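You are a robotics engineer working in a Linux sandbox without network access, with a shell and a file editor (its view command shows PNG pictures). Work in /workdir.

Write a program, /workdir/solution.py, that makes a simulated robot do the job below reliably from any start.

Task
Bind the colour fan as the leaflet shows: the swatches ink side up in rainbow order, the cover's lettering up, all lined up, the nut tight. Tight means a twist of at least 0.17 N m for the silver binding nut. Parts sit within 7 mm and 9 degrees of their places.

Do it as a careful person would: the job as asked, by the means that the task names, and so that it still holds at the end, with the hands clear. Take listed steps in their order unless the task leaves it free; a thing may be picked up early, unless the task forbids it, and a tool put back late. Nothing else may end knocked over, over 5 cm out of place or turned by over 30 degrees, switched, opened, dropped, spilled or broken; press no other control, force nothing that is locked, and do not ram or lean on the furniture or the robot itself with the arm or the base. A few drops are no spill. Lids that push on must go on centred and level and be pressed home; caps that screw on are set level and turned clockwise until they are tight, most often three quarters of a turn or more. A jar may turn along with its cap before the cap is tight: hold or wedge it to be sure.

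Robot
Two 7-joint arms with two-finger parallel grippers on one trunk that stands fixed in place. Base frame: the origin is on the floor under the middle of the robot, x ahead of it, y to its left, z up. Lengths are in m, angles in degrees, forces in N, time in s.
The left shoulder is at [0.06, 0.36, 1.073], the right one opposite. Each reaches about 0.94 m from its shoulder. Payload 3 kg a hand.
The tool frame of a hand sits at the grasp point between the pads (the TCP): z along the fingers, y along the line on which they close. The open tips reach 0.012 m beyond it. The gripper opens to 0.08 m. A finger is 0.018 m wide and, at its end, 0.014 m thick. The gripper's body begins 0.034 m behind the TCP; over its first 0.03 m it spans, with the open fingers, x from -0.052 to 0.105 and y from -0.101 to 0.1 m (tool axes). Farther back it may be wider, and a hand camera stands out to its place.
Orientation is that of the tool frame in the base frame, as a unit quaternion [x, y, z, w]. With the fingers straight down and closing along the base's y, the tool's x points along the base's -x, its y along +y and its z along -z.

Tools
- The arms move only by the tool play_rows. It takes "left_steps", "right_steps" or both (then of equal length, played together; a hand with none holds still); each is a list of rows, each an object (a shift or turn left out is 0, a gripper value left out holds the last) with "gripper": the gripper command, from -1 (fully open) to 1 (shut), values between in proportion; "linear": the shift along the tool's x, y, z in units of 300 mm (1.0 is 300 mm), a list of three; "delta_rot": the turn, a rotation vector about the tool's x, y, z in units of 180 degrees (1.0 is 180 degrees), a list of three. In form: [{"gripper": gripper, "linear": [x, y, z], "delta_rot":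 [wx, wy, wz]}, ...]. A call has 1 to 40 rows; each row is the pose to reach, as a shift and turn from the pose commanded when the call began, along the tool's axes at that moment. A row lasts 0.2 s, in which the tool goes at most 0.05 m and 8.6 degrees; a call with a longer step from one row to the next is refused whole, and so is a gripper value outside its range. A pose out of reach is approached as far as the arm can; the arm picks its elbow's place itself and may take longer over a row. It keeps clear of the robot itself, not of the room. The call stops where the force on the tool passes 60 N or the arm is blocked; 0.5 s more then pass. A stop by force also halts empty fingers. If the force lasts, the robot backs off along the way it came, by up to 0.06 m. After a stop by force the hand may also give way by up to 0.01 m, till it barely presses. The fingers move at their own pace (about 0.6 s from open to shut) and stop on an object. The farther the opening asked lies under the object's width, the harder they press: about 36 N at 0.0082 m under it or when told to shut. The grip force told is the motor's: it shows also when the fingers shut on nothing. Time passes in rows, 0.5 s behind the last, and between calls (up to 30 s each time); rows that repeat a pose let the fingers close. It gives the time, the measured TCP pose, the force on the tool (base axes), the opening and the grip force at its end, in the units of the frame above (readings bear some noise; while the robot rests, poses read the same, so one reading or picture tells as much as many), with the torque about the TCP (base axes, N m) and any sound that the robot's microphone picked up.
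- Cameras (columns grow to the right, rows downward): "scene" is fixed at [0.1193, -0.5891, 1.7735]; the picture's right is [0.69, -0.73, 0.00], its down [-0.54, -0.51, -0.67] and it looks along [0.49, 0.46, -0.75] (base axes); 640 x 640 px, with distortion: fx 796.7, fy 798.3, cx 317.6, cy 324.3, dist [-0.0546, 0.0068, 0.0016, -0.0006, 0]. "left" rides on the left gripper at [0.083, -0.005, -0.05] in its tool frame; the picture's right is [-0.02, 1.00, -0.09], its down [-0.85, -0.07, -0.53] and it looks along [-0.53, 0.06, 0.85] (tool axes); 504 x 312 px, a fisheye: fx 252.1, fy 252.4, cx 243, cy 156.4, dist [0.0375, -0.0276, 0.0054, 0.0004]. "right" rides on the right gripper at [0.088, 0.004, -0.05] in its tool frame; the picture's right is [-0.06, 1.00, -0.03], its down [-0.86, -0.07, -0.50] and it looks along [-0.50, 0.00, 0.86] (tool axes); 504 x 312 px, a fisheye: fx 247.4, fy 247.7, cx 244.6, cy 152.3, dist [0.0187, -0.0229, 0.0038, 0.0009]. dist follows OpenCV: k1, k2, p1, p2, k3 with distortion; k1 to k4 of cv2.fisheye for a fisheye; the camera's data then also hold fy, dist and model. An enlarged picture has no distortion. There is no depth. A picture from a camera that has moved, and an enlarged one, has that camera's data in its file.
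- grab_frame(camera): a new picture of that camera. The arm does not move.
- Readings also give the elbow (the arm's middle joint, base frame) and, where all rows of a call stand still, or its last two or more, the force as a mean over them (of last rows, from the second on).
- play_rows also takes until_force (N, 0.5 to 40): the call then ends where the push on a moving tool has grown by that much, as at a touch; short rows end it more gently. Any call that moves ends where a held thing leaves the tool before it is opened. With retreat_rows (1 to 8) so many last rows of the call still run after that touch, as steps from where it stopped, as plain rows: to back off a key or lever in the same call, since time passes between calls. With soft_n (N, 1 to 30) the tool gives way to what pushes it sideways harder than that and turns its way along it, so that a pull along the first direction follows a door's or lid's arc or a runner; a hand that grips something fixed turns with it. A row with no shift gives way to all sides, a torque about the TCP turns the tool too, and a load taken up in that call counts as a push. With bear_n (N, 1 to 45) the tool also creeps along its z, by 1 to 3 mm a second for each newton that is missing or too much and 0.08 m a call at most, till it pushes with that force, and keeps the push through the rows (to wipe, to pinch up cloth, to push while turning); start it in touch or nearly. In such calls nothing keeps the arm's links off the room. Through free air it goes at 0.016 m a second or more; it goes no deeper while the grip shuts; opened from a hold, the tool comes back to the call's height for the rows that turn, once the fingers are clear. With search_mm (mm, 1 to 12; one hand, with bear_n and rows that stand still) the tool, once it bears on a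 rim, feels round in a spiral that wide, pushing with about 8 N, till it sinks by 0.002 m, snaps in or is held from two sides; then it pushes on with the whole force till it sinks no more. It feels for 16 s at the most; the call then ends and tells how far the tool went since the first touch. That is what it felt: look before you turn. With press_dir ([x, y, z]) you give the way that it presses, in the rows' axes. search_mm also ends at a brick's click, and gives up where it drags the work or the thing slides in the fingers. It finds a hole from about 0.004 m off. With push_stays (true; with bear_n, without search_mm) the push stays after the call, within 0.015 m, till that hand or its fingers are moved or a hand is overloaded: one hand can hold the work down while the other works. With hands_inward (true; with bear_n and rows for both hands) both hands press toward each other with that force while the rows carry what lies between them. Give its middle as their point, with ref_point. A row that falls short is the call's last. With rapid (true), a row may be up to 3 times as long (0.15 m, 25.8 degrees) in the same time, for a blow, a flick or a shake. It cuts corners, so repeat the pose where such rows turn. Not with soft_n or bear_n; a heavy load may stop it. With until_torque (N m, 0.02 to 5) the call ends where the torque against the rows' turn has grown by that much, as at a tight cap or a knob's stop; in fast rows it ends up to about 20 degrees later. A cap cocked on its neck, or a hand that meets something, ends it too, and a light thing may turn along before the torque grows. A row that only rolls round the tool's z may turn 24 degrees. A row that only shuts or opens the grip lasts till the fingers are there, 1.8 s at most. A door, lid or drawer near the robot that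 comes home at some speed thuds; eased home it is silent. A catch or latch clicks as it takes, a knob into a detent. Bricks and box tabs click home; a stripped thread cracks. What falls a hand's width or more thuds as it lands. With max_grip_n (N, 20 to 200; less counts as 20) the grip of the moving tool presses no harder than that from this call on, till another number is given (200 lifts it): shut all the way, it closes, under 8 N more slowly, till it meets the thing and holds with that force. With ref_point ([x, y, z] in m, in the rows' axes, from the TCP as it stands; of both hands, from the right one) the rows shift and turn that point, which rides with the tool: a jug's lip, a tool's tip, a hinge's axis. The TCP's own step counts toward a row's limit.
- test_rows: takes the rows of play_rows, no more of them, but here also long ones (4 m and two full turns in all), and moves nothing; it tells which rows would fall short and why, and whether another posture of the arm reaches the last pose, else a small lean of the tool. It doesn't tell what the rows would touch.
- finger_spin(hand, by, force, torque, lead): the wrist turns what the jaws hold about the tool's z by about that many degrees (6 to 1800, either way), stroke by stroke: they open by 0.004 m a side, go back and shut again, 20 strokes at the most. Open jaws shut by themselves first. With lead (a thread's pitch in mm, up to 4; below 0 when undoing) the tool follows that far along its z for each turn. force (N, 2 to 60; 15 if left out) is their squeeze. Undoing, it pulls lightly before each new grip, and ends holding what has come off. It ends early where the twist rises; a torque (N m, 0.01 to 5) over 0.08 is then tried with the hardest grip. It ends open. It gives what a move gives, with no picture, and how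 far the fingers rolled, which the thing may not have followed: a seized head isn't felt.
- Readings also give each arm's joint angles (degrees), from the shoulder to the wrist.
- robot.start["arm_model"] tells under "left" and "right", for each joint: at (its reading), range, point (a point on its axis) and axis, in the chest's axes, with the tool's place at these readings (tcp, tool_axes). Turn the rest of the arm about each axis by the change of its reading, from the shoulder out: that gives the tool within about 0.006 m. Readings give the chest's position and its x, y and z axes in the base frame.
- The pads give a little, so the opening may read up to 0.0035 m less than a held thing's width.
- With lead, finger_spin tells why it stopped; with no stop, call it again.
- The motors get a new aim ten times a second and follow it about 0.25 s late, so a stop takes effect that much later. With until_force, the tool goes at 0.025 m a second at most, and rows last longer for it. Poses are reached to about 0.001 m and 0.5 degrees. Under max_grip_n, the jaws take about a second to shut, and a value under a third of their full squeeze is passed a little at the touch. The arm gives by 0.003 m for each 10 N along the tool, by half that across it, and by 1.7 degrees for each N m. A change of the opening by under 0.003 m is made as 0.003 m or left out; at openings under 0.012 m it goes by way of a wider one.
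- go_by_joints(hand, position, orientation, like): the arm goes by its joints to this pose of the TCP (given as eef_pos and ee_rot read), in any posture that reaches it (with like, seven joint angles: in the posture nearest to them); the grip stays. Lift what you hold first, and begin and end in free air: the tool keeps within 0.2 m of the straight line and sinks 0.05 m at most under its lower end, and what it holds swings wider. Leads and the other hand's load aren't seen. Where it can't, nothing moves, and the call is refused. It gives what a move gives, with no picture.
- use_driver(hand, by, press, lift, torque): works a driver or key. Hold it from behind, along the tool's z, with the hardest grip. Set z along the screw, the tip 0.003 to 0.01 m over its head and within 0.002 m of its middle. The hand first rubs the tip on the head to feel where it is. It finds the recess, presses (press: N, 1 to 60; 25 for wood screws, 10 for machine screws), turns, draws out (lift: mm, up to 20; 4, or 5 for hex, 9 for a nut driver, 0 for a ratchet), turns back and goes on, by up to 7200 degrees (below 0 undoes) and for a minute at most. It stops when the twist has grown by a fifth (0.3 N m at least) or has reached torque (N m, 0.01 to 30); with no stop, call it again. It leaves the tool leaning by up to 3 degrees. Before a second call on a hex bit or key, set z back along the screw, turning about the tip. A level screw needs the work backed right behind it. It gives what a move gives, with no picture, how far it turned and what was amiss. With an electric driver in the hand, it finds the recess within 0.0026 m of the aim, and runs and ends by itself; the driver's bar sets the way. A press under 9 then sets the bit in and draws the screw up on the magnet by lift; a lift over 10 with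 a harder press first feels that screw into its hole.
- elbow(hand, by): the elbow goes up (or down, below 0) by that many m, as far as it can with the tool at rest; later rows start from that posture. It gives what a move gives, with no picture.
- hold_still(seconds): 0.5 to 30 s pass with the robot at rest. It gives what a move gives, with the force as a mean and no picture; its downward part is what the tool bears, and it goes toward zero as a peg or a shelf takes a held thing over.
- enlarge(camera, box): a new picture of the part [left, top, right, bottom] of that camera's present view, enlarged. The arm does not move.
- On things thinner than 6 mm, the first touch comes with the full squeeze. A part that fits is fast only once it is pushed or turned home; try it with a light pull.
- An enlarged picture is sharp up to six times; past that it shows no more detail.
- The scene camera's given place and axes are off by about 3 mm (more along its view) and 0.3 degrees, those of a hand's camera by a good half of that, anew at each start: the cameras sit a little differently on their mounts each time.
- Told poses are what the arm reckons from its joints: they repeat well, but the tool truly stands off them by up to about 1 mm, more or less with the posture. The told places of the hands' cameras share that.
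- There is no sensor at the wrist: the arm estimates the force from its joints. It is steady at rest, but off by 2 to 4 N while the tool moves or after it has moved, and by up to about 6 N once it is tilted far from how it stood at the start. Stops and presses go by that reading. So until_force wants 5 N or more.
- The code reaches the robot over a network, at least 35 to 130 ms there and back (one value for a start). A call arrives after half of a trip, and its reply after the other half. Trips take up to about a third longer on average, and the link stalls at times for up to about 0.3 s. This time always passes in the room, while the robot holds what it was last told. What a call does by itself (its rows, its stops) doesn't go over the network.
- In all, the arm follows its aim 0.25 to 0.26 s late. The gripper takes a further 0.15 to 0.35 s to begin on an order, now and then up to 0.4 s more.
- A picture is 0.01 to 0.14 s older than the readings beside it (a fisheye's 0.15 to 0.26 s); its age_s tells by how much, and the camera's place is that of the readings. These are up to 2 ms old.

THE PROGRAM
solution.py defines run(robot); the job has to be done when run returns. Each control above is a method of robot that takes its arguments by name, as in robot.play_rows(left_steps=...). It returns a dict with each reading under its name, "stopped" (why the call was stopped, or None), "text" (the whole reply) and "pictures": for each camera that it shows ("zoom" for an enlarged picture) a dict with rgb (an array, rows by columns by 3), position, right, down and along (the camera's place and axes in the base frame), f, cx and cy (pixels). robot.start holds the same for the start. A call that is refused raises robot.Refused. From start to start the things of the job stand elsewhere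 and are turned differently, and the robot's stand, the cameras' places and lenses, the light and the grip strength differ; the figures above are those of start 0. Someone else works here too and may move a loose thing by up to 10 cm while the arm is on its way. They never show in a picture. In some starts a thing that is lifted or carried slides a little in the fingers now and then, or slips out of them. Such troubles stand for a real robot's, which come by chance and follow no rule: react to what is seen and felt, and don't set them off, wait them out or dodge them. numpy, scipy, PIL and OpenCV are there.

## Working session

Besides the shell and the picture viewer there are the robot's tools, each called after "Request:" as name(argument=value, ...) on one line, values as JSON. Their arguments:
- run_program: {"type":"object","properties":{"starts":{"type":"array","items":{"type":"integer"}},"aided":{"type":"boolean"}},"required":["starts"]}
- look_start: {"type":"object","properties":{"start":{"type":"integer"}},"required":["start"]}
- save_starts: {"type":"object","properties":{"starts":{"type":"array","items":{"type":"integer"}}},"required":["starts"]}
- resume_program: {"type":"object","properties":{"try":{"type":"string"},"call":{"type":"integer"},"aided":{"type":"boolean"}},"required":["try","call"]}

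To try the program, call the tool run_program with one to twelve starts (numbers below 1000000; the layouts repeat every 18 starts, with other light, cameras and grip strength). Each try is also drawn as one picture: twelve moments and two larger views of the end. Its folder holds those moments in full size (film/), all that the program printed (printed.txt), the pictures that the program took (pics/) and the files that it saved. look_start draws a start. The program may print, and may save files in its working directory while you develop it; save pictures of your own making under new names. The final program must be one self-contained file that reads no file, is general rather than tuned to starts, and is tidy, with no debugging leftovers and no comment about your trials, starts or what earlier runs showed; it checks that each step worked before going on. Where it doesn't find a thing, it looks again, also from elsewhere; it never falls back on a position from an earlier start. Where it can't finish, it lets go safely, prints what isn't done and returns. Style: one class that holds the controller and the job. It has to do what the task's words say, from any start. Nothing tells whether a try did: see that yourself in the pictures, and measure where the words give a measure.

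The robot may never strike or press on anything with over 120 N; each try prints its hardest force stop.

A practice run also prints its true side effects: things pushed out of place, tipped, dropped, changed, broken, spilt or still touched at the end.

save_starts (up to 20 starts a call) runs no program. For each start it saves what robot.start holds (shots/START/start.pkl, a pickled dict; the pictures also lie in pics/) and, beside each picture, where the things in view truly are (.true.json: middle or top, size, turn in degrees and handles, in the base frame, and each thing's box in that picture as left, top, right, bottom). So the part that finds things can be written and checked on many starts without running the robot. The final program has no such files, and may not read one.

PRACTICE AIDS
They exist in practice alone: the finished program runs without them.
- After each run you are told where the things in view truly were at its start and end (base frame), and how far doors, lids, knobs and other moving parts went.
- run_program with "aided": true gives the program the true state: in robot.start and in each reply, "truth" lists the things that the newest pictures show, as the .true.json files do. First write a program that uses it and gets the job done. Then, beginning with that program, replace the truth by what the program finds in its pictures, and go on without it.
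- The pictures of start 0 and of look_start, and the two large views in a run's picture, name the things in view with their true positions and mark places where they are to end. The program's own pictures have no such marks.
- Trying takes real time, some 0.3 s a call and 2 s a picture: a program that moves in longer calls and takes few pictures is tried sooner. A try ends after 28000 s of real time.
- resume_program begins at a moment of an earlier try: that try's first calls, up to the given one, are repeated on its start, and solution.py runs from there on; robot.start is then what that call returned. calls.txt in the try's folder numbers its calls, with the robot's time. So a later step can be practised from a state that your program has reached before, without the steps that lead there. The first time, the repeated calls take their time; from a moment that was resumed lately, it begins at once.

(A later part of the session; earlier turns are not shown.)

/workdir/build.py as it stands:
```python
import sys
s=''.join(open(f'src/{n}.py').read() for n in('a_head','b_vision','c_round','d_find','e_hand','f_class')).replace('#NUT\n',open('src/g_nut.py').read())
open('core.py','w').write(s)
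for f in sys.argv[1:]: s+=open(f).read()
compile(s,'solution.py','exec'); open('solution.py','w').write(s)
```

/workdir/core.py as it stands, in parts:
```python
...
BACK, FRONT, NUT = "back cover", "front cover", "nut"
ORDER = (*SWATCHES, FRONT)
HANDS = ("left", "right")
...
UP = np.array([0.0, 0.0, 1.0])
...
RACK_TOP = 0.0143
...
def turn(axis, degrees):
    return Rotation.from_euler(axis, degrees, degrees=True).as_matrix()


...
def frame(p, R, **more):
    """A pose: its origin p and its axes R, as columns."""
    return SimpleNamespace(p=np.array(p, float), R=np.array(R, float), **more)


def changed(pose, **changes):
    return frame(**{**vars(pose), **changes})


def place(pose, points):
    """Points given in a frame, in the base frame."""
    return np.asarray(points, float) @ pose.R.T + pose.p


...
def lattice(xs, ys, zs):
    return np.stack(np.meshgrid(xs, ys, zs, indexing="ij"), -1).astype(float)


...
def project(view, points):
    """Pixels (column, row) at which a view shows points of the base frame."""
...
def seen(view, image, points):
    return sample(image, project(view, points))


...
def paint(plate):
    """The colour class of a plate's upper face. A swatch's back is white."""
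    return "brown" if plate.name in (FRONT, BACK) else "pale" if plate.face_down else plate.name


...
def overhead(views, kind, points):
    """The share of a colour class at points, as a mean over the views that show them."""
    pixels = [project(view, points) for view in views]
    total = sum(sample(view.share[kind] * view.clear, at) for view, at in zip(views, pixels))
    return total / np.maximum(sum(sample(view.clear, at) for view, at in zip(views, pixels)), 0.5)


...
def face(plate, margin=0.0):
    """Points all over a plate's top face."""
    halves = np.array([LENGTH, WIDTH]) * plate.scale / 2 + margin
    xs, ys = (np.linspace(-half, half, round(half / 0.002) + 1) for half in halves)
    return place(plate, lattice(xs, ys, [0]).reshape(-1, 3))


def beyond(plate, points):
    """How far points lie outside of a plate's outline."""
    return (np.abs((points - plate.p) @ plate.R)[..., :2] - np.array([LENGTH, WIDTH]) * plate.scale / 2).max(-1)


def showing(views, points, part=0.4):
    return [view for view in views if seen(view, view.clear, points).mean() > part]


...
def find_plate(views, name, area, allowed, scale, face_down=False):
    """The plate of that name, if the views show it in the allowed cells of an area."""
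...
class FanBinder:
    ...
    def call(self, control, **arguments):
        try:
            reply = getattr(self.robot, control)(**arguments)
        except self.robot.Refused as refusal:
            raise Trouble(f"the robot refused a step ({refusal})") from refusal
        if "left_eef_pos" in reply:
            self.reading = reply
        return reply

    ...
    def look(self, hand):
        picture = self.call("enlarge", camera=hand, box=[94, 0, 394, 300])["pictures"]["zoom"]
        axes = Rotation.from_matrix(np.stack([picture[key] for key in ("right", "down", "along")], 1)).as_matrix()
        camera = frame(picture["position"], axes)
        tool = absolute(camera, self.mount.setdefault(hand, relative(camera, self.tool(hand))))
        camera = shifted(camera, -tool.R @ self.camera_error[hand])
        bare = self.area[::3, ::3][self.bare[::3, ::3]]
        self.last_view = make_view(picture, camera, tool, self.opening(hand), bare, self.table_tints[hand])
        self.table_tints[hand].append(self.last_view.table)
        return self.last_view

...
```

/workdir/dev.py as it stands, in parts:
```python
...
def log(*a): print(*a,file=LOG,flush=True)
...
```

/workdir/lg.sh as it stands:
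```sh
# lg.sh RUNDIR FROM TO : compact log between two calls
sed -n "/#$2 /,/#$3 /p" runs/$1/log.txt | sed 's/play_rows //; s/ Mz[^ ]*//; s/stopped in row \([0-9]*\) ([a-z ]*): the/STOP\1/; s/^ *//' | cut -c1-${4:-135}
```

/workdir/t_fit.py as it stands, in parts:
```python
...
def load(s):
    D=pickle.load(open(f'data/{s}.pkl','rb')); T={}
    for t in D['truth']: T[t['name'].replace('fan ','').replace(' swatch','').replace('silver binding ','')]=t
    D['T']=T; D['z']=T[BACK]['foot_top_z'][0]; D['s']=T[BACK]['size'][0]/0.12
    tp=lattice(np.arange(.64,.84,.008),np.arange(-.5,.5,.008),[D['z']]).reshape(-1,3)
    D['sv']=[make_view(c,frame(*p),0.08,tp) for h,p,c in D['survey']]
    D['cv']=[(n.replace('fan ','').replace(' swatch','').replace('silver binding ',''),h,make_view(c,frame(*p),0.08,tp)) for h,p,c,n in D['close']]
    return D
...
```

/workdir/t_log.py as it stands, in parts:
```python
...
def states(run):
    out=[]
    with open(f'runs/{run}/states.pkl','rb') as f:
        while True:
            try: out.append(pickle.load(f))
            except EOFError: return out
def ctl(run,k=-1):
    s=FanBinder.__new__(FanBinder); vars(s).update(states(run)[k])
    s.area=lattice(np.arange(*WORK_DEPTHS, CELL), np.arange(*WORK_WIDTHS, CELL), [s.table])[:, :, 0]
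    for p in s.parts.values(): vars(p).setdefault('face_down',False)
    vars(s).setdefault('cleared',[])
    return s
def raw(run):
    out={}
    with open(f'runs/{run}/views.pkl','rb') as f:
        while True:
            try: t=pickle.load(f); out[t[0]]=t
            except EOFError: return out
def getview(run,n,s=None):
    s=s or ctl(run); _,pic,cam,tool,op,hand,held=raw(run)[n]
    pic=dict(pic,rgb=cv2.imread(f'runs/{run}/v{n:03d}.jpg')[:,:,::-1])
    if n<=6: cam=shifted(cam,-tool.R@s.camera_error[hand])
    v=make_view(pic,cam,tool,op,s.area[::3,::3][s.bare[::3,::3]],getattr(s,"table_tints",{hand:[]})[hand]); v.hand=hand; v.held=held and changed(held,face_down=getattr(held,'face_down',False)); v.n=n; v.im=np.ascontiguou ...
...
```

View /workdir/view/m.png

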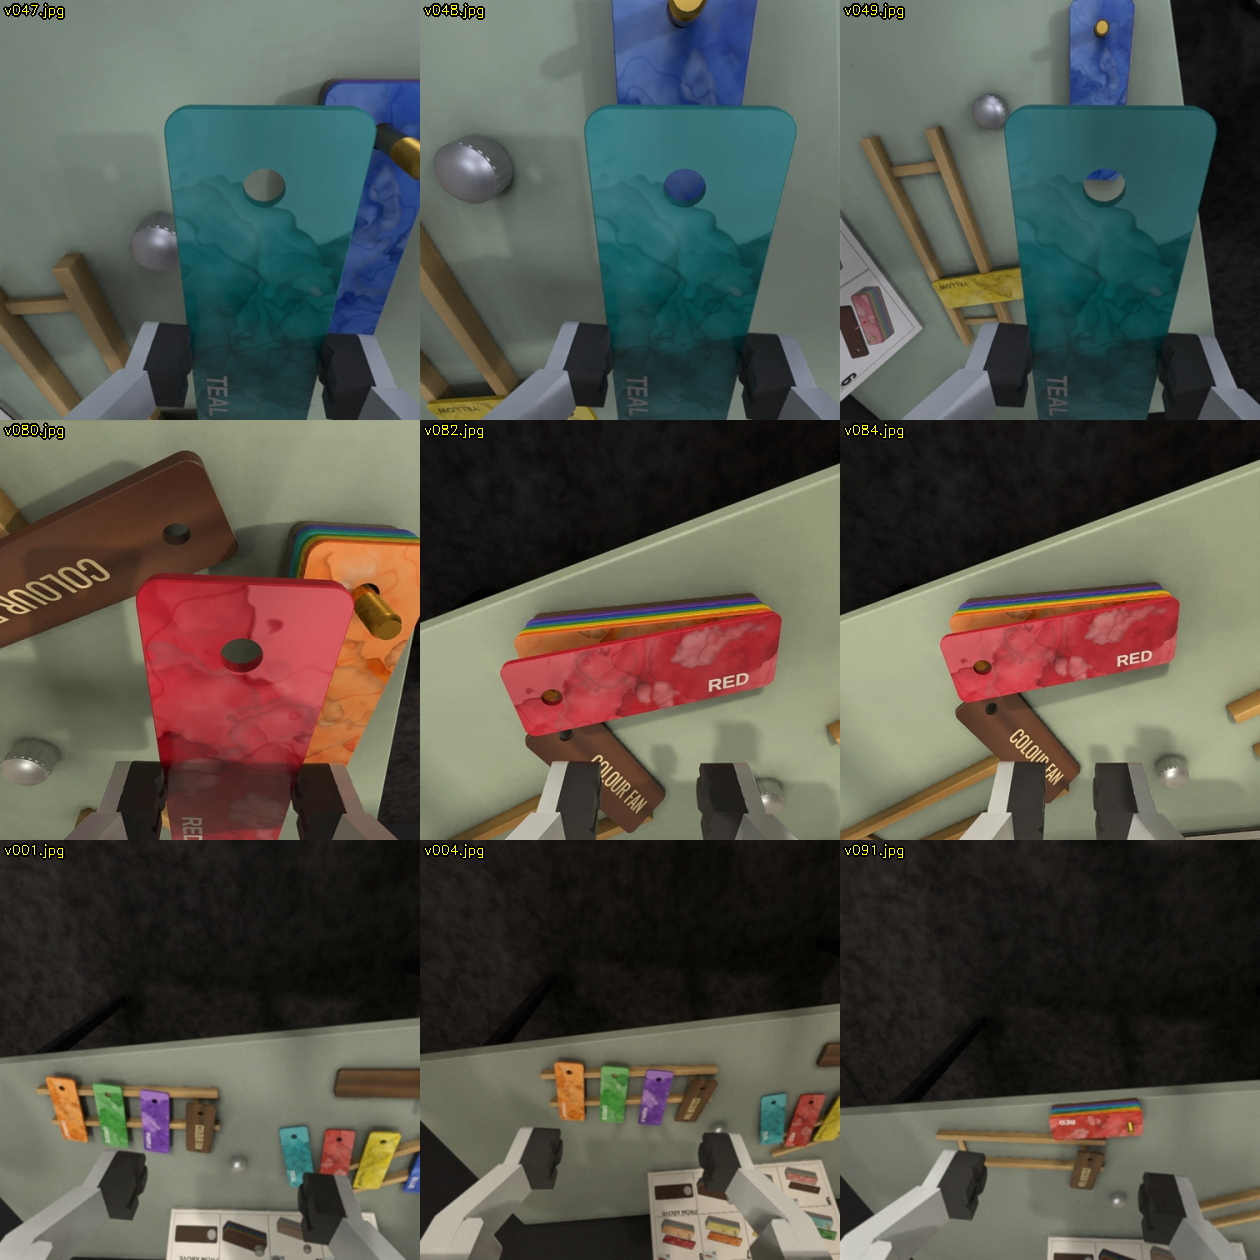

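```bash
cd /workdir && cat src/b_vision.py src/c_round.py; sed -n 147,206p src/d_find.py
```

```text
def turn(axis, degrees):
    return Rotation.from_euler(axis, degrees, degrees=True).as_matrix()


def heading(axes):
    """Direction of a frame's x axis, seen from above."""
    return float(np.degrees(np.arctan2(axes[1, 0], axes[0, 0])))


def wrap(degrees):
    return (degrees + 180.0) % 360.0 - 180.0


def angle_between(axes_a, axes_b):
    return float(np.degrees(Rotation.from_matrix(axes_a.T @ axes_b).magnitude()))


def unit(vectors):
    return vectors / np.maximum(np.linalg.norm(vectors, axis=-1, keepdims=True), 1e-12)


def frame(p, R, **more):
    """A pose: its origin p and its axes R, as columns."""
    return SimpleNamespace(p=np.array(p, float), R=np.array(R, float), **more)


def changed(pose, **changes):
    return frame(**{**vars(pose), **changes})


def place(pose, points):
    """Points given in a frame, in the base frame."""
    return np.asarray(points, float) @ pose.R.T + pose.p


def relative(origin, pose):
    """A pose of the base frame, in another frame."""
    return changed(pose, p=(pose.p - origin.p) @ origin.R, R=origin.R.T @ pose.R)


def absolute(origin, pose):
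    """A pose given in a frame, in the base frame."""
    return changed(pose, p=place(origin, pose.p), R=origin.R @ pose.R)


def shifted(pose, shift):
    return absolute(frame(shift, np.eye(3)), pose)


def tilt(pose):
    """The angle between a frame's z axis and the vertical."""
    return float(np.degrees(np.arcsin(min(1.0, np.hypot(*pose.R[:2, 2])))))


def levelled(pose):
    return changed(pose, R=turn("z", heading(pose.R)))


def lattice(xs, ys, zs):
    return np.stack(np.meshgrid(xs, ys, zs, indexing="ij"), -1).astype(float)


def ring(count):
    angles = np.arange(count) * 2 * np.pi / count
    return np.stack([np.cos(angles), np.sin(angles), np.zeros(count)], 1)


def project(view, points):
    """Pixels (column, row) at which a view shows points of the base frame."""
    x, y, z = np.moveaxis((points - view.p) @ view.R, -1, 0)
    if view.fisheye is None:
        gain = 1 / np.maximum(z, 1e-4)
    else:
        radius = np.maximum(np.hypot(x, y), 1e-9)
        theta = np.arctan2(radius, z)
        gain = theta * np.polyval([*view.fisheye[::-1], 1.0], theta ** 2) / radius
    return np.stack([x * gain, y * gain], -1) * view.focal + view.centre


def sample(image, pixels):
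    """Bilinear values of an image at pixels; zero outside of it."""
    grid = np.clip(pixels, -1e4, 1e4).astype(np.float32).reshape(-1, pixels.shape[-2], 2)
    values = cv2.remap(image, grid, None, cv2.INTER_LINEAR)
    return values.reshape(pixels.shape[:-1] + image.shape[2:])


def seen(view, image, points):
    return sample(image, project(view, points))


def hide(view, points):
    """Marks the part of a view that a body with these corners covers."""
    pixels = np.clip(project(view, points.reshape(-1, 3)), -2000, 2000)
    cv2.fillConvexPoly(view.clear, cv2.convexHull(pixels.astype(np.int32)), 0)


def unmasked(view):
    return changed(view, clear=np.ones_like(view.clear))


def make_view(picture, camera, tool, opening, table_points, table_tints):
    """A hand camera's picture with its lens, its colour classes and the part that the hand leaves clear."""
    view = frame(camera.p, camera.R, tool=tool, opening=opening)
    view.focal = np.array([picture["f"], picture.get("fy", picture["f"])])
    view.centre = np.array([picture["cx"], picture["cy"]])
    view.fisheye = picture["dist"] if picture.get("model") == "fisheye" else None
    view.rgb = cv2.GaussianBlur(np.asarray(picture["rgb"], np.float32), (0, 0), 0.8)

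    view.clear = np.zeros(view.rgb.shape[:2], np.float32)
    view.clear[3:-3, 3:-3] = 1
    hide(view, place(tool, lattice([-0.03, 0.021], np.linspace(-0.1, 0.1, 9), [-0.045, -0.034])))
    for side in (-1, 1):
        for half, across, along in ((0.011, (-0.002, 0.016), (-0.008, 0.014)),
                                    (0.013, (0.005, 0.027), (-0.036, -0.005))):
            hide(view, place(tool, lattice([-half, half], side * (opening / 2 + np.array(across)), along)))

    logs = np.log(view.rgb + 8)
    tint = np.dstack([logs[..., 0] - logs[..., 1], logs[..., 2] - logs[..., 1], logs.mean(-1)])
    table = seen(view, tint, table_points)[seen(view, view.clear, table_points) > 0.99]
    if len(table) < 30:
        table = tint[::6, ::6][view.clear[::6, ::6] > 0]
    table = table[::len(table) // 600 + 1]
    alike = np.linalg.norm(table[:, None, :2] - table[None, :, :2], axis=-1) < 0.04
    view.table = np.median(table[alike[alike.sum(1).argmax()]], axis=0)
    usual = np.median(table_tints, axis=0) if len(table_tints) > 2 else view.table
    view.tint = tint - (view.table if np.linalg.norm((view.table - usual)[:2]) < 0.06 else usual)

    odds = {}
    for name, (a, b, along, across, light, light_spread) in COLOURS.items():
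        ux, uy = (float(value) for value in unit(np.array([a, b])))
        da, db = view.tint[..., 0] - a, view.tint[..., 1] - b
        distance = (((da * ux + db * uy) / along) ** 2 + ((db * ux - da * uy) / across) ** 2
                    + ((view.tint[..., 2] - light) / light_spread) ** 2)
        odds[name] = (1 + distance / 8) ** -5.5 / (along * across * light_spread)
    total = sum(odds.values())
    view.share = {name: value / total for name, value in odds.items()}
    paleness = np.clip(4 * (view.tint[..., 0] + view.tint[..., 1]) + 1.5 * np.maximum(view.tint[..., 2], 0), 0, 1)
    view.share["pale"] = (view.share["grey"] + view.share["table"]) * (view.tint[..., 2] > -0.7) * paleness
    return view


def paint(plate):
    """The colour class of a plate's upper face. A swatch's back is white."""
    return "brown" if plate.name in (FRONT, BACK) else "pale" if plate.face_down else plate.name


def plate_outline(with_hole):
    """Points around a plate's top face and their outward normals, at a scale of 1."""
    points, normals = [], []
    a, b = LENGTH / 2 - CORNER, WIDTH / 2 - CORNER
    for sign in (-1, 1):
        for x in np.linspace(-a, a, 44):
            points.append([x, sign * WIDTH / 2, 0])
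            normals.append([0, sign, 0])
        for y in np.linspace(-b, b, 16):
            points.append([sign * LENGTH / 2, y, 0])
            normals.append([sign, 0, 0])
    for normal in ring(16):
        if abs(normal[0] * normal[1]) > 0.1:
            points.append(np.sign(normal) * [a, b, 0] + CORNER * normal)
            normals.append(normal)
    if with_hole:
        points.extend([HOLE_X, 0, 0] + HOLE_RADIUS * ring(24))
        normals.extend(-ring(24))
    return np.array(points, float), np.array(normals, float)


def find_edges(view, colours, points, normals, reach):
    """Where a colour ends near points of an outline.

    Within a short reach any sharp edge will do, as glare hides colours.
    Gives pixels, directions across the edge, their weights, and the weights by the colour alone.
    """
    def fall(values, width):
        kernel = np.r_[np.ones(width), 0, -np.ones(width)][None] / width
        return cv2.filter2D(values, -1, kernel, borderType=cv2.BORDER_REPLICATE)

    pixels = project(view, points)
    along = project(view, points + 1e-4 * normals[1]) - pixels
    across = unit(np.stack([along[:, 1], -along[:, 0]], 1))
    across *= np.sign(np.sum(across * (project(view, points + 1e-4 * normals[0]) - pixels), 1))[:, None]
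    span = np.maximum(2.5, reach * view.focal[0] / np.linalg.norm(points - view.p, axis=1))
    steps = np.arange(-np.ceil(span.max()) - 4, np.ceil(span.max()) + 4.1, 0.5)
    lines = pixels[:, None] + steps[:, None] * across[:, None]
    rgb = sample(view.rgb, lines)
    clear = cv2.erode(sample(view.clear, lines), np.ones((1, 9), np.uint8)) > 0.99
    strength = drop = fall(sum(sample(view.share[colour], lines) for colour in colours), 6) * clear
    if reach <= 0.003:
        contrast = np.linalg.norm(fall(np.log(rgb + 20), 5), axis=-1)
        strength = np.maximum(drop, 0.8 * contrast / (contrast + 0.1) * clear)
    best = np.argmax(strength * np.clip(1.5 - (steps / span[:, None]) ** 2, 0, 1.4), axis=1)
    rows = np.arange(len(points))
    slope = np.linalg.norm(np.gradient(rgb, axis=1), axis=-1)
    offset = steps[best]
    for _ in range(3):
        pull = slope ** 3 * np.exp(-0.5 * ((steps - offset[:, None]) / 1.2) ** 2) + 1e-9
        offset = pull @ steps / pull.sum(1)
    weights = np.clip((np.array([strength, drop])[:, rows, best] - 0.35) / 0.25, 0, 1)
    return pixels + offset[:, None] * across, across, *weights


def fit_plate(views, plate, reaches=(0.008, 0.005, 0.003, 0.0015, 0.001), freedom="free", with_hole=False):
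    """Fits a plate to views; its support tells how well.

    A cover's glossy sides may not show its colour, and glare may change a swatch's.
    """
    colour, thickness = paint(plate), THICKNESS[plate.name]
    fit = other = fit_outline(views, plate, reaches, freedom, with_hole, thickness, [colour])
    if colour == "brown":
        other = fit_outline(views, plate, reaches, freedom, with_hole, 0.0, [colour])
    elif colour in GLARE and overhead(views, GLARE[colour], face(plate)).mean() > 0.25:
        other = fit_outline(views, plate, reaches, freedom, with_hole, thickness, [colour, GLARE[colour]])
    return other if other.closeness > 1.03 * fit.closeness else fit


def fit_outline(views, plate, reaches, freedom, with_hole, thickness, colours):
    """Moves a plate until its outline lies on the edges of its colour, looking for them less far each time."""
    outline, outward = plate_outline(with_hole)

    def moved(change):
        axes = plate.R @ Rotation.from_rotvec(change[3:6]).as_matrix()
        return changed(plate, p=plate.p + change[:3], R=axes, scale=plate.scale + change[6])

    def misses(change):
        pose = moved(change)
        return np.concatenate([np.sum((project(view, place(pose, local * pose.scale)) - pixels) * across, 1)
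                               for view, local, pixels, across, *_ in found]) + change[7]

    leeway = np.array(LEEWAY[freedom]) + 1e-7
    for reach in reaches:
        found, visible = [], []
        normals = outward @ plate.R.T, np.cross(UP, outward) @ plate.R.T
        for view in views:
            facing = np.sum((view.p - place(plate, outline * plate.scale)) * normals[0], 1) > 0
            local = outline - np.outer(facing, UP) * thickness
            points = place(plate, local * plate.scale)
            found.append((view, local, *find_edges(view, colours, points, normals, reach)))
            visible.extend(seen(view, view.clear, points))
        trust, coloured = np.concatenate([item[-2:] for item in found], axis=1)
        slack = np.repeat([max(0.7, 0.3 * reach * view.focal[0] / np.linalg.norm(plate.p - view.p)) for view in views],
                          len(outline))
        change = np.zeros(8)
        start = misses(change)
        slopes = np.stack([(misses(step) - start) / 1e-5 for step in 1e-5 * np.eye(8)], 1)
        for widen in (3, 2, 1, 1, 1):
            weights = trust / (1 + ((start + slopes @ change) / (widen * slack)) ** 2) / slack ** 2
            stiffness = (slopes.T * weights) @ slopes + np.diag(leeway ** -2.0)
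            change = -np.linalg.solve(stiffness, slopes.T @ (weights * start))
        left = np.abs(misses(change))
        plate = moved(change)
    fitting, ends = left < 1.5, np.tile(np.abs(outward[:, 0]) > 0.5, len(views))
    all_round = min(trust @ fitting, 4 * coloured @ fitting) / max(sum(visible), 0.3 * len(outline))
    plate.support = float(min(all_round, 0.3 + 1.5 * trust @ (fitting & ends) / max(visible @ ends, 10)))
    plate.closeness = float(trust @ (1 / (1 + (left / 0.5) ** 2)))
    return plate




def round_outline(profile, axes=np.eye(3), above=-1.0):
    """The outline of a turned shape, given as (radius, height) pairs, without what lies under `above`."""
    def outline(view, base):
        points = base + np.concatenate([radius * ring(40) + height * UP for radius, height in profile]) @ axes.T
        hull = cv2.convexHull(project(view, points).astype(np.float32), returnPoints=False)[:, 0]
        corners = points[np.r_[hull, hull[0]]]
        way = np.r_[0, np.cumsum(np.linalg.norm(np.diff(project(view, corners), axis=0), axis=1))]
        points = np.stack([np.interp(np.arange(64) * way[-1] / 64, way, corners[:, k]) for k in range(3)], 1)
        keep = (points - base) @ axes[:, 2] > above
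        return points[keep], unit(np.roll(points, -1, 0) - np.roll(points, 1, 0))[keep]
    return outline


def pad_outline(view, tcp):
    """Points on the edges of the hand's own black pads, and the directions of those edges."""
    edges = PAD_EDGES + [0, view.opening / 2, 0]
    edges = np.concatenate([edges, edges[:, ::-1] * [1, -1, 1]])
    points = np.linspace(edges[:, 0], edges[:, 1], 10).reshape(-1, 3)
    return tcp + points @ view.tool.R.T, np.tile(unit(edges[:, 1] - edges[:, 0]), (10, 1)) @ view.tool.R.T


def edge_match(view, points, directions, shifts, blur, dark):
    """For each shift of an outline, how well edges of the picture run along it (0 to 1)."""
    smooth = cv2.GaussianBlur(np.log(view.rgb + 20), (0, 0), blur)
    pixels = project(view, points + shifts[:, None])
    gx, gy = (sample(cv2.Sobel(smooth, cv2.CV_32F, *order) * view.clear[..., None], pixels) * (blur + 1) / 8
              for order in ((1, 0), (0, 1)))
    tx, ty = unit(project(view, points + 1e-4 * directions) - project(view, points)).T[..., None]
    across = np.maximum(gy * tx - gx * ty, 0 if dark else -np.inf)
    edge = np.maximum(np.linalg.norm(across, axis=-1) - 1.5 * np.linalg.norm(gx * tx + gy * ty, axis=-1), 0)
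    return (edge / (edge + 0.15)).mean(1)


def fit_shape(views, guess, outline, reach, dark=False):
    """Finds the place, within reach (x, y, z) of a guess, at which a shape's outline fits the views best."""
    best, reach = np.array(guess, float), np.array(reach, float)
    for step in (0.0008, 0.0003, 0.0001):
        shifts = lattice(*(np.arange(-round(r / step), round(r / step) + 1) * step for r in reach)).reshape(-1, 3)
        scores = np.zeros(len(shifts))
        for view in views:
            blur = max(0.5, 0.4 * step * view.focal[0] / np.linalg.norm(best - view.p))
            scores += edge_match(view, *outline(view, best), shifts, float(blur), dark) / len(views)
        best = best + shifts[scores.argmax()]
        reach = np.minimum(reach, 1.5 * step)
    return frame(best, np.eye(3), support=float(scores.max()))

def find_nut(views, area, allowed, scale):
    """The nut, as a frame at the middle of its base, if it stands in the allowed cells of an area of the table."""
    radii = np.linalg.norm(lattice(*2 * [np.arange(-9, 10) * CELL], [0])[:, :, 0], axis=-1)
    pale = cv2.filter2D(overhead(views, "pale", area + NUT_RIM * scale * UP), -1, (radii < 0.01) / np.sum(radii < 0.01))
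    score = (pale - cv2.dilate(pale, np.uint8(np.abs(radii - 0.026) < 0.002))) * allowed
    nuts = {}
    while score.max() > 0.15:
        spot = area[np.unravel_index(score.argmax(), score.shape)]
        nut = fit_nut(views, frame(spot, np.eye(3), scale=scale), 0.005)
        if nut.support > 0.12:
            nuts[nut.support * score.max() ** 0.5] = nut
        score[np.linalg.norm(area - spot, axis=-1) < 0.02] = 0
    return nuts[max(nuts)] if nuts else None


def find_fallen_nut(views, area, allowed, scale):
    """The nut, on whichever face and on whatever it lies, if views from several sides show it over an area."""
    def fit(rough, axes):
        def outline(view, base):
            body = round_outline(NUT_SHAPE * scale, axes)(view, base)
            hole = base + 0.004 * scale * ring(32) @ axes.T, np.cross(UP, ring(32)) @ axes.T
            return np.concatenate([body, hole], axis=1) if shows_hole(view) else body

        def shows_hole(view):
            return unit(guess - view.p) @ axes[:, 2] > 0.2

        guess = rough.p + (0.014 * UP - 0.004 * abs(axes[2, 2]) * UP - NUT_TOP / 2 * axes[:, 2]) * scale
        nut = changed(fit_shape(views, guess, outline, (0.004, 0.004, 0.0072)), R=axes, name=NUT, scale=scale)
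        shades = [np.median(seen(view, view.tint, place(nut, [0.008 * ring(12), 0.002 * ring(12)]))[..., 2], axis=1)
                  for view in views if shows_hole(view)]
        nut.support += 0.15 * (min(0.6, np.mean(shades, axis=0) @ [1, -1]) - 0.25) if shades else 0
        return nut

    nuts = [find_nut(views, area + height * UP, allowed, scale) for height in np.arange(0, 0.048, 0.004)]
    spots = []
    for spot in sorted(filter(None, nuts), key=lambda nut: -nut.support):
        if all(np.linalg.norm(spot.p - better.p) > 0.02 for better in spots):
            spots.append(spot)
    lies = [np.eye(3), FLIP, *(turn("z", yaw) @ turn("y", 90) for yaw in range(0, 360, 20))]
    return max((fit(spot, axes) for spot in spots[:3] for axes in lies), key=lambda nut: nut.support, default=None)


def fit_held_plate(view, plate):
    """The pose of a plate in the fingers, or None. It is then masked out of the view."""
    kept, slid = (fit_plate([view], fit_plate([view], plate, reaches), (0.001, 0.0005), with_hole=True)
                  for reaches in ((0.008, 0.004, 0.002), (0.025, 0.015, 0.01, 0.006, 0.004, 0.002)))
    best = slid if slid.support > kept.support + 0.04 else kept
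    hide(view, np.concatenate([face(best, 0.002) - depth * best.R[:, 2] for depth in (0, 0.004)]))
    return best if best.support > 0.55 else None


def fit_held_nut(view, nut):
    """The pose of the nut in the fingers, or None. It keeps its depth in them unless it has clearly slid."""
    outline = round_outline(NUT_SHAPE * nut.scale, nut.R)
    kept, slid = (fit_shape([unmasked(view)], nut.p, outline, reach) for reach in ((0.003, 0.003, 0), [0.0072] * 3))
    best = slid if slid.support > kept.support + 0.08 else kept
    axes = nut.R @ turn("z", heading(nut.R.T @ view.tool.R))
    hide(view, outline(view, best.p)[0])
    return frame(best.p, axes, name=NUT, scale=nut.scale, support=best.support) if best.support > 0.25 else None
```

```bash
cd /workdir && python3 build.py dev.py && cat > t_a.py <<'E'
from t_log import *
run='066_start195'; s=ctl(run,2)
import core
orig=core.tell_ends
def te(views,plate):
    vs=showing(views, face(plate), 0.9) or views
    out=[]
    for yaw in (0,180):
        end=changed(plate,R=plate.R@turn('z',yaw))
        strip = place(end, lattice(np.arange(-50, -15, 0.5), np.arange(-4, 5), [0])[:, :, 0] * 0.001 * end.scale)
        for view in vs:
            rgb = seen(view, view.rgb, strip) + 8
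            lighter = np.log(rgb[..., 2].mean() / (np.median(seen(view, view.rgb, face(end))[:, 2]) + 8))
            strokes = np.log(rgb[..., 1])
            out.append((yaw,round(float(lighter),2),round(float(4*np.median(np.abs(strokes - cv2.blur(strokes, (1, 15))))),2)))
    r=orig(views,plate); print('   ',plate.p.round(3),round(plate.support,2),r.name,out); return r
core.tell_ends=te
true=frame([.795,.035,.758],turn('z',177),scale=s.scale,name=FRONT,face_down=False)
R=raw(run)
print({k for t in R.values() for k in t[1]})
for n in list(range(1,100)):
    t=R[n]; 
    v=frame(t[2].p,t[2].R,focal=np.array([t[1]['f']]*2),centre=np.array([t[1]['cx'],t[1]['cy']]),fisheye=None)
    px=project(v,face(true))
    if px.min()<0 or px.max()>2*t[1]['cx'] or t[6]: continue
    v=getview(run,n,s)
    if not showing([v],face(true),0.8): continue
    print(n,v.hand,round(np.linalg.norm(v.p-true.p),2),'brown',overhead([v],'brown',face(true)).mean().round(2))
    find_plate([v],FRONT,s.area+0.011*UP,s.allowed&(beyond(true,s.area)<0.05),s.scale)
E
python3 t_a.py; bash lg.sh 066_start191 289 350 140 | grep -v "^#.*F\[" | head -40
```

```text
{'position', 'age_s', 'cy', 'down', 'along', 'cx', 'f', 'right'}
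1 left 0.43 brown 0.24
2 left 0.48 brown 0.22
4 right 0.44 brown 0.2
5 right 0.51 brown 0.22
10 right 0.21 brown 0.31
18 right 0.23 brown 0.23
39 right 0.25 brown 0.17
48 right 0.23 brown 0.2
74 right 0.23 brown 0.18
85 left 0.42 brown 0.26
86 left 0.47 brown 0.19
88 right 0.44 brown 0.2
89 right 0.51 brown 0.22
91 left 0.48 brown 0.28
93 left 0.57 brown 0.26
95 right 0.49 brown 0.25
97 right 0.62 brown 0.25
99 left 0.42 brown 0.25
check_load -> v81 v81 <red[3.6 0.0 9.3] h0.2 t5.1 sup=0.964 mis=0.0255>
sight_post -> [625.1 24.9 794.2] v81 <orange[639.6 69.8 774.8] h-108.9 t0.0 sup=0.919 mis=0.00961>[624.2 24.5 774.8]
TROUBLE thread the red slipped out of the fingers # 291 v 81
ADD_PLATE red
find -> <red[640.3 72.5 788.9] h-107.8 t9.9 sup=0.97> v82 
on_post -> True v82 
PRESS_DOWN
choose_grip -> <[47.8 0.0 15.0] h0.0 t0.0 cos=1.06 ope=0.016 left> v82 
TROUBLE add_plate the red does not lie flat on the stack # 300 v 82
ADD_PLATE red
find -> <red[640.2 71.9 788.6] h-107.9 t9.6 sup=0.924> v83 
on_post -> True v83 
PRESS_DOWN
choose_grip -> <[47.8 0.0 15.0] h0.0 t0.0 cos=1.06 ope=0.016 left> v83 
TROUBLE add_plate the red does not lie flat on the stack # 308 v 83
ADD_PLATE red
find -> <red[640.6 71.9 788.8] h-107.7 t9.6 sup=0.932> v84 
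on_post -> True v84 
PRESS_DOWN
choose_grip -> <[47.8 0.0 15.0] h0.0 t0.0 cos=1.06 ope=0.016 left> v84 
TROUBLE add_plate the red does not lie flat on the stack # 316 v 84
ADD_PLATE red
find -> <red[640.5 71.8 788.9] h-107.6 t9.6 sup=0.932> v85 
on_post -> True v85 
PRESS_DOWN
choose_grip -> <[47.8 0.0 15.0] h0.0 t0.0 cos=1.06 ope=0.016 left> v85 
TROUBLE add_plate the red does not lie flat on the stack # 324 v 85
ADD_PLATE red
find -> <red[640.6 72.4 788.7] h-107.4 t9.6 sup=0.932> v86 
on_post -> True v86 
PRESS_DOWN
choose_grip -> <[47.8 0.0 15.0] h0.0 t0.0 cos=1.06 ope=0.016 left> v86 
TROUBLE add_plate the red does not lie flat on the stack # 332 v 86
ADD_PLATE red
find -> <red[641.2 71.7 788.5] h-108.2 t9.7 sup=0.939> v87 
on_post -> True v87 
PRESS_DOWN
choose_grip -> <[47.8 0.0 15.0] h0.0 t0.0 cos=1.06 ope=0.016 left> v87 
TROUBLE add_plate the red does not lie flat on the stack # 342 v 87
ADD_PLATE red
```

```bash
cd /workdir && cat > t_b.py <<'E'
import pickle,glob,numpy as np
from core import *
out=[]
for f in glob.glob('shots/*/start.pkl'):
    st=pickle.load(open(f,'rb'))
    for h in HANDS:
        p=st['pictures'][h]; cam=frame(p['position'],np.stack([p[k] for k in('right','down','along')],1))
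        tool=frame(st[h+'_eef_pos'],Rotation.from_quat(st[h+'_ee_rot']).as_matrix())
        v=changed(cam,focal=np.array([p['f'],p['fy']]),centre=np.array([p['cx'],p['cy']]),fisheye=p['dist'])
        x,y,z=(place(tool,[0.05,0,0.02])-cam.p)@cam.R
        out.append([*project(v,place(tool,[[0.05,0,0.02],[0,0,0],[0.089,0,0.025],[0,0,0.095]])).ravel(),p['cx']+p['f']*x/z])
out=np.array(out); print(len(out)); print(np.percentile(out,[0,5,50,95,100],axis=0).round())
E
python3 t_b.py
```

```text
116
[[208.  92. 198. 233. 202. -47. 218. 112. 208.]
 [225. 101. 224. 244. 218. -31. 229. 119. 225.]
 [249. 127. 252. 266. 247.  -0. 251. 142. 249.]
 [278. 153. 281. 292. 282.  27. 275. 163. 278.]
 [293. 161. 291. 303. 304.  49. 286. 171. 294.]]
```

```bash
cd /workdir && cat > t_c.py <<'E'
from t_log import *
import glob,os,sys
from multiprocessing import Pool
def one(run):
    try:
        s=ctl(run,0); R=raw(run)
        if 6 not in R: return
        vs=[getview(run,n,s) for n in range(1,7)]
    except Exception as e: return
    if run=='066_start195': s.parts[FRONT]=frame([.795,.035,.758],turn('z',177),scale=s.scale,name=FRONT,face_down=False)
    out=[]
    for v in vs:
        for name in (BACK,*ORDER,'wood'):
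            if name=='wood':
                m=cv2.erode(np.uint8(s.racks),np.ones((2,2),np.uint8))>0
                if m.sum()<20: continue
                pts=s.area[m]+RACK_TOP*UP; pts=pts[seen(v,v.clear,pts)>0.99]
                if len(pts)<20: continue
                kind='wood'
            else:
                if name not in s.parts: continue
                pts=face(s.parts[name],-0.005); kind=paint(s.parts[name])
                if not showing([v],pts,0.95): continue
            out.append((run,v.hand,name,np.median(seen(v,v.tint,pts),axis=0),float(seen(v,v.share[kind],pts).mean()),v.table))
    return out
if __name__=='__main__':
    runs={}
    for d in sorted(glob.glob('runs/*_start*')):
        if os.path.exists(d+'/states.pkl') and os.path.exists(d+'/v006.jpg') and 'SURVEY' in open(d+'/log.txt').read(): runs[d.split('start')[1]]=os.path.basename(d)
    print(len(runs),os.cpu_count())
    with Pool(4) as p: res=[r for rs in p.map(one,runs.values()) if rs for r in rs]
    pickle.dump(res,open('tints.pkl','wb'))
    print(len({r[0] for r in res}))
    for name in (BACK,*ORDER,'wood'):
        by={}
        for r in res:
            if r[2]==name: by.setdefault((r[0],r[1]),[]).append([*r[3],r[4]])
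        A=np.array([np.median(v,axis=0) for v in by.values()]); k=list(by)
        print(name,len(A),np.percentile(A,[0,3,50,97,100],axis=0).T.round(2).tolist(),[(k[i][0],A[i].round(2).tolist()) for i in np.argsort(A[:,3])[:3]])
E
time python3 t_c.py
```

```text
79 2
79
back cover 127 [[0.25, 0.26, 0.32, 0.39, 0.43], [-0.24, -0.2, -0.08, -0.0, 0.03], [-1.04, -0.94, -0.73, -0.51, -0.44], [0.62, 0.78, 0.93, 0.95, 0.96]] [('047_start147', [0.36, -0.24, -0.76, 0.62]), ('047_start147', [0.37, -0.23, -0.77, 0.63]), ('066_start195', [0.28, -0.2, -0.57, 0.68])]
purple 115 [[0.33, 0.36, 0.45, 0.52, 0.55], [0.68, 0.73, 0.83, 0.95, 0.99], [-0.48, -0.39, -0.23, -0.06, -0.03], [0.97, 0.98, 0.99, 1.0, 1.0]] [('048_start141', [0.4, 0.75, -0.39, 0.97]), ('058_start155', [0.36, 0.76, -0.11, 0.98]), ('033_start47', [0.4, 0.82, -0.23, 0.98])]
blue 92 [[-0.43, -0.32, -0.22, -0.14, -0.1], [0.47, 0.5, 0.6, 0.69, 0.71], [-0.44, -0.36, -0.19, -0.03, 0.04], [0.88, 0.97, 0.99, 1.0, 1.0]] [('064_start177', [-0.23, 0.52, -0.36, 0.88]), ('052_start154', [-0.15, 0.62, -0.23, 0.96]), ('052_start154', [-0.14, 0.61, -0.24, 0.97])]
teal 108 [[-1.17, -0.95, -0.75, -0.62, -0.55], [0.03, 0.05, 0.13, 0.23, 0.24], [-0.48, -0.43, -0.24, -0.06, -0.04], [0.94, 0.95, 0.97, 0.99, 0.99]] [('052_start149', [-0.65, 0.24, -0.29, 0.94]), ('066_start185', [-0.82, 0.17, -0.25, 0.95]), ('053_start166', [-0.84, 0.15, -0.27, 0.95])]
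green 106 [[-0.49, -0.46, -0.39, -0.32, -0.31], [-0.56, -0.52, -0.41, -0.31, -0.28], [-0.49, -0.45, -0.25, -0.08, -0.04], [0.93, 0.94, 0.96, 0.98, 0.98]] [('043_start56', [-0.34, -0.3, -0.21, 0.93]), ('038_start70', [-0.34, -0.31, -0.25, 0.94]), ('038_start70', [-0.36, -0.33, -0.29, 0.94])]
yellow 94 [[0.1, 0.12, 0.17, 0.23, 0.24], [-1.19, -1.08, -0.85, -0.55, -0.53], [-0.3, -0.25, -0.02, 0.12, 0.22], [0.78, 0.88, 0.99, 1.0, 1.0]] [('053_start167', [0.19, -0.55, 0.08, 0.78]), ('053_start165', [0.19, -0.56, 0.05, 0.82]), ('066_start190', [0.2, -0.64, -0.08, 0.88])]
orange 104 [[0.35, 0.38, 0.46, 0.56, 0.57], [-0.63, -0.57, -0.4, -0.2, -0.19], [-0.28, -0.21, -0.01, 0.14, 0.16], [0.46, 0.68, 0.9, 0.96, 0.96]] [('048_start50', [0.35, -0.4, 0.08, 0.46]), ('060_start171', [0.37, -0.57, -0.06, 0.54]), ('065_start170', [0.4, -0.41, 0.08, 0.65])]
red 94 [[0.66, 0.72, 0.83, 0.97, 1.02], [-0.14, -0.04, 0.13, 0.28, 0.29], [-0.53, -0.44, -0.25, -0.08, -0.06], [0.85, 0.96, 0.99, 1.0, 1.0]] [('060_start171', [0.76, -0.14, -0.31, 0.85]), ('043_start71', [0.68, 0.02, -0.33, 0.96]), ('045_start73', [0.84, -0.06, -0.39, 0.96])]
front cover 118 [[0.24, 0.26, 0.34, 0.4, 0.43], [-0.25, -0.23, -0.12, -0.05, 0.01], [-0.89, -0.81, -0.6, -0.45, -0.41], [0.21, 0.41, 0.83, 0.93, 0.96]] [('047_start147', [0.37, -0.25, -0.54, 0.21]), ('066_start195', [0.24, -0.22, -0.44, 0.23]), ('066_start195', [0.26, -0.23, -0.52, 0.24])]
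wood 143 [[0.19, 0.21, 0.26, 0.32, 0.34], [-0.44, -0.37, -0.3, -0.21, -0.2], [-0.64, -0.45, -0.12, 0.1, 0.17], [0.6, 0.68, 0.83, 0.94, 0.94]] [('065_start178', [0.25, -0.2, 0.02, 0.6]), ('038_start66', [0.33, -0.33, -0.31, 0.66]), ('046_start136', [0.28, -0.25, -0.25, 0.66])]
real	0m10.953s
user	0m17.914s
sys	0m1.817s
```

```bash
cd /workdir && cat > t_d.py <<'E'
from core import *
import pickle
res=pickle.load(open('tints.pkl','rb'))
names=(BACK,*ORDER,'wood'); runs=sorted({r[0] for r in res})
T=np.full((len(runs),len(names),3),np.nan)
for i,run in enumerate(runs):
    for j,n in enumerate(names):
        a=[r[3] for r in res if r[0]==run and r[2]==n]
        if a: T[i,j]=np.median(a,axis=0)
med=np.nanmedian(T,axis=0); D=T-med
common=np.nanmedian(D[:,1:8],axis=1)
print('common sd',common.std(0).round(3))
for j,n in enumerate(names):
    print(n,med[j].round(2),'sd',np.nanstd(D[:,j],axis=0).round(3),'after',np.nanstd(D[:,j]-common,axis=0).round(3),'max',np.nanmax(abs(D[:,j]-common),axis=0).round(2))
for run in('066_start195','047_start147','048_start50','060_start171','065_start178'):
    i=runs.index(run); print(run,common[i].round(2),(T[i,[0,8,9,6]]-common[i]).round(2).tolist())
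im=np.full((500,1200,3),255,np.uint8)
for k,X in enumerate((T,T-common[:,None])):
    for j,c in((0,(0,0,0)),(8,(0,0,200)),(9,(0,180,220)),(6,(200,0,200))):
        for p in X[:,j]:
            if np.isfinite(p).all():
                cv2.circle(im,(int(k*600+(p[0]-.1)*550),int(-p[1]*700+40)),2,c,-1)
                cv2.circle(im,(int(k*600+300+(p[2]+1.1)*220),int(-p[1]*700+40)),2,c,-1)
cv2.imwrite('view/m.png',im)
E
python3 t_d.py
```

```text
common sd [0.025 0.03  0.089]
back cover [ 0.32 -0.08 -0.73] sd [0.036 0.049 0.11 ] after [0.03  0.045 0.076] max [0.12 0.12 0.17]
purple [ 0.44  0.83 -0.23] sd [0.048 0.061 0.098] after [0.041 0.068 0.048] max [0.1  0.17 0.17]
blue [-0.22  0.6  -0.19] sd [0.05 0.05 0.1 ] after [0.057 0.054 0.062] max [0.25 0.14 0.19]
teal [-0.75  0.13 -0.23] sd [0.096 0.045 0.097] after [0.104 0.042 0.047] max [0.38 0.1  0.19]
green [-0.39 -0.41 -0.25] sd [0.041 0.063 0.099] after [0.049 0.049 0.043] max [0.13 0.13 0.15]
yellow [ 0.17 -0.85 -0.03] sd [0.032 0.138 0.096] after [0.023 0.124 0.048] max [0.06 0.29 0.13]
orange [ 0.46 -0.4  -0.02] sd [0.05  0.101 0.097] after [0.038 0.091 0.033] max [0.11 0.27 0.14]
red [ 0.83  0.13 -0.25] sd [0.075 0.096 0.1  ] after [0.064 0.097 0.059] max [0.17 0.23 0.17]
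front cover [ 0.34 -0.12 -0.6 ] sd [0.034 0.048 0.1  ] after [0.027 0.042 0.058] max [0.11 0.09 0.19]
wood [ 0.27 -0.3  -0.15] sd [0.03  0.044 0.146] after [0.025 0.046 0.136] max [0.07 0.1  0.5 ]
066_start195 [-0.02 -0.03  0.09] [[0.3, -0.17, -0.65], [0.28, -0.2, -0.58], [0.24, -0.24, -0.15], [0.45, -0.51, -0.02]]
047_start147 [ 0.02 -0.04  0.11] [[0.35, -0.2, -0.87], [0.35, -0.22, -0.64], [0.26, -0.33, -0.11], [0.49, -0.47, -0.06]]
048_start50 [0.01 0.   0.17] [[0.38, -0.09, -0.75], [0.39, -0.12, -0.65], [0.26, -0.29, -0.18], [0.37, -0.4, -0.07]]
060_start171 [-0.04 -0.04 -0.01] [[0.3, -0.13, -0.68], [0.32, -0.16, -0.62], [0.25, -0.28, -0.18], [0.41, -0.53, -0.05]]
065_start178 [0.   0.02 0.  ] [[0.32, -0.1, -0.78], [0.32, -0.11, -0.6], [0.25, -0.22, 0.02], [0.46, -0.31, -0.03]]
```

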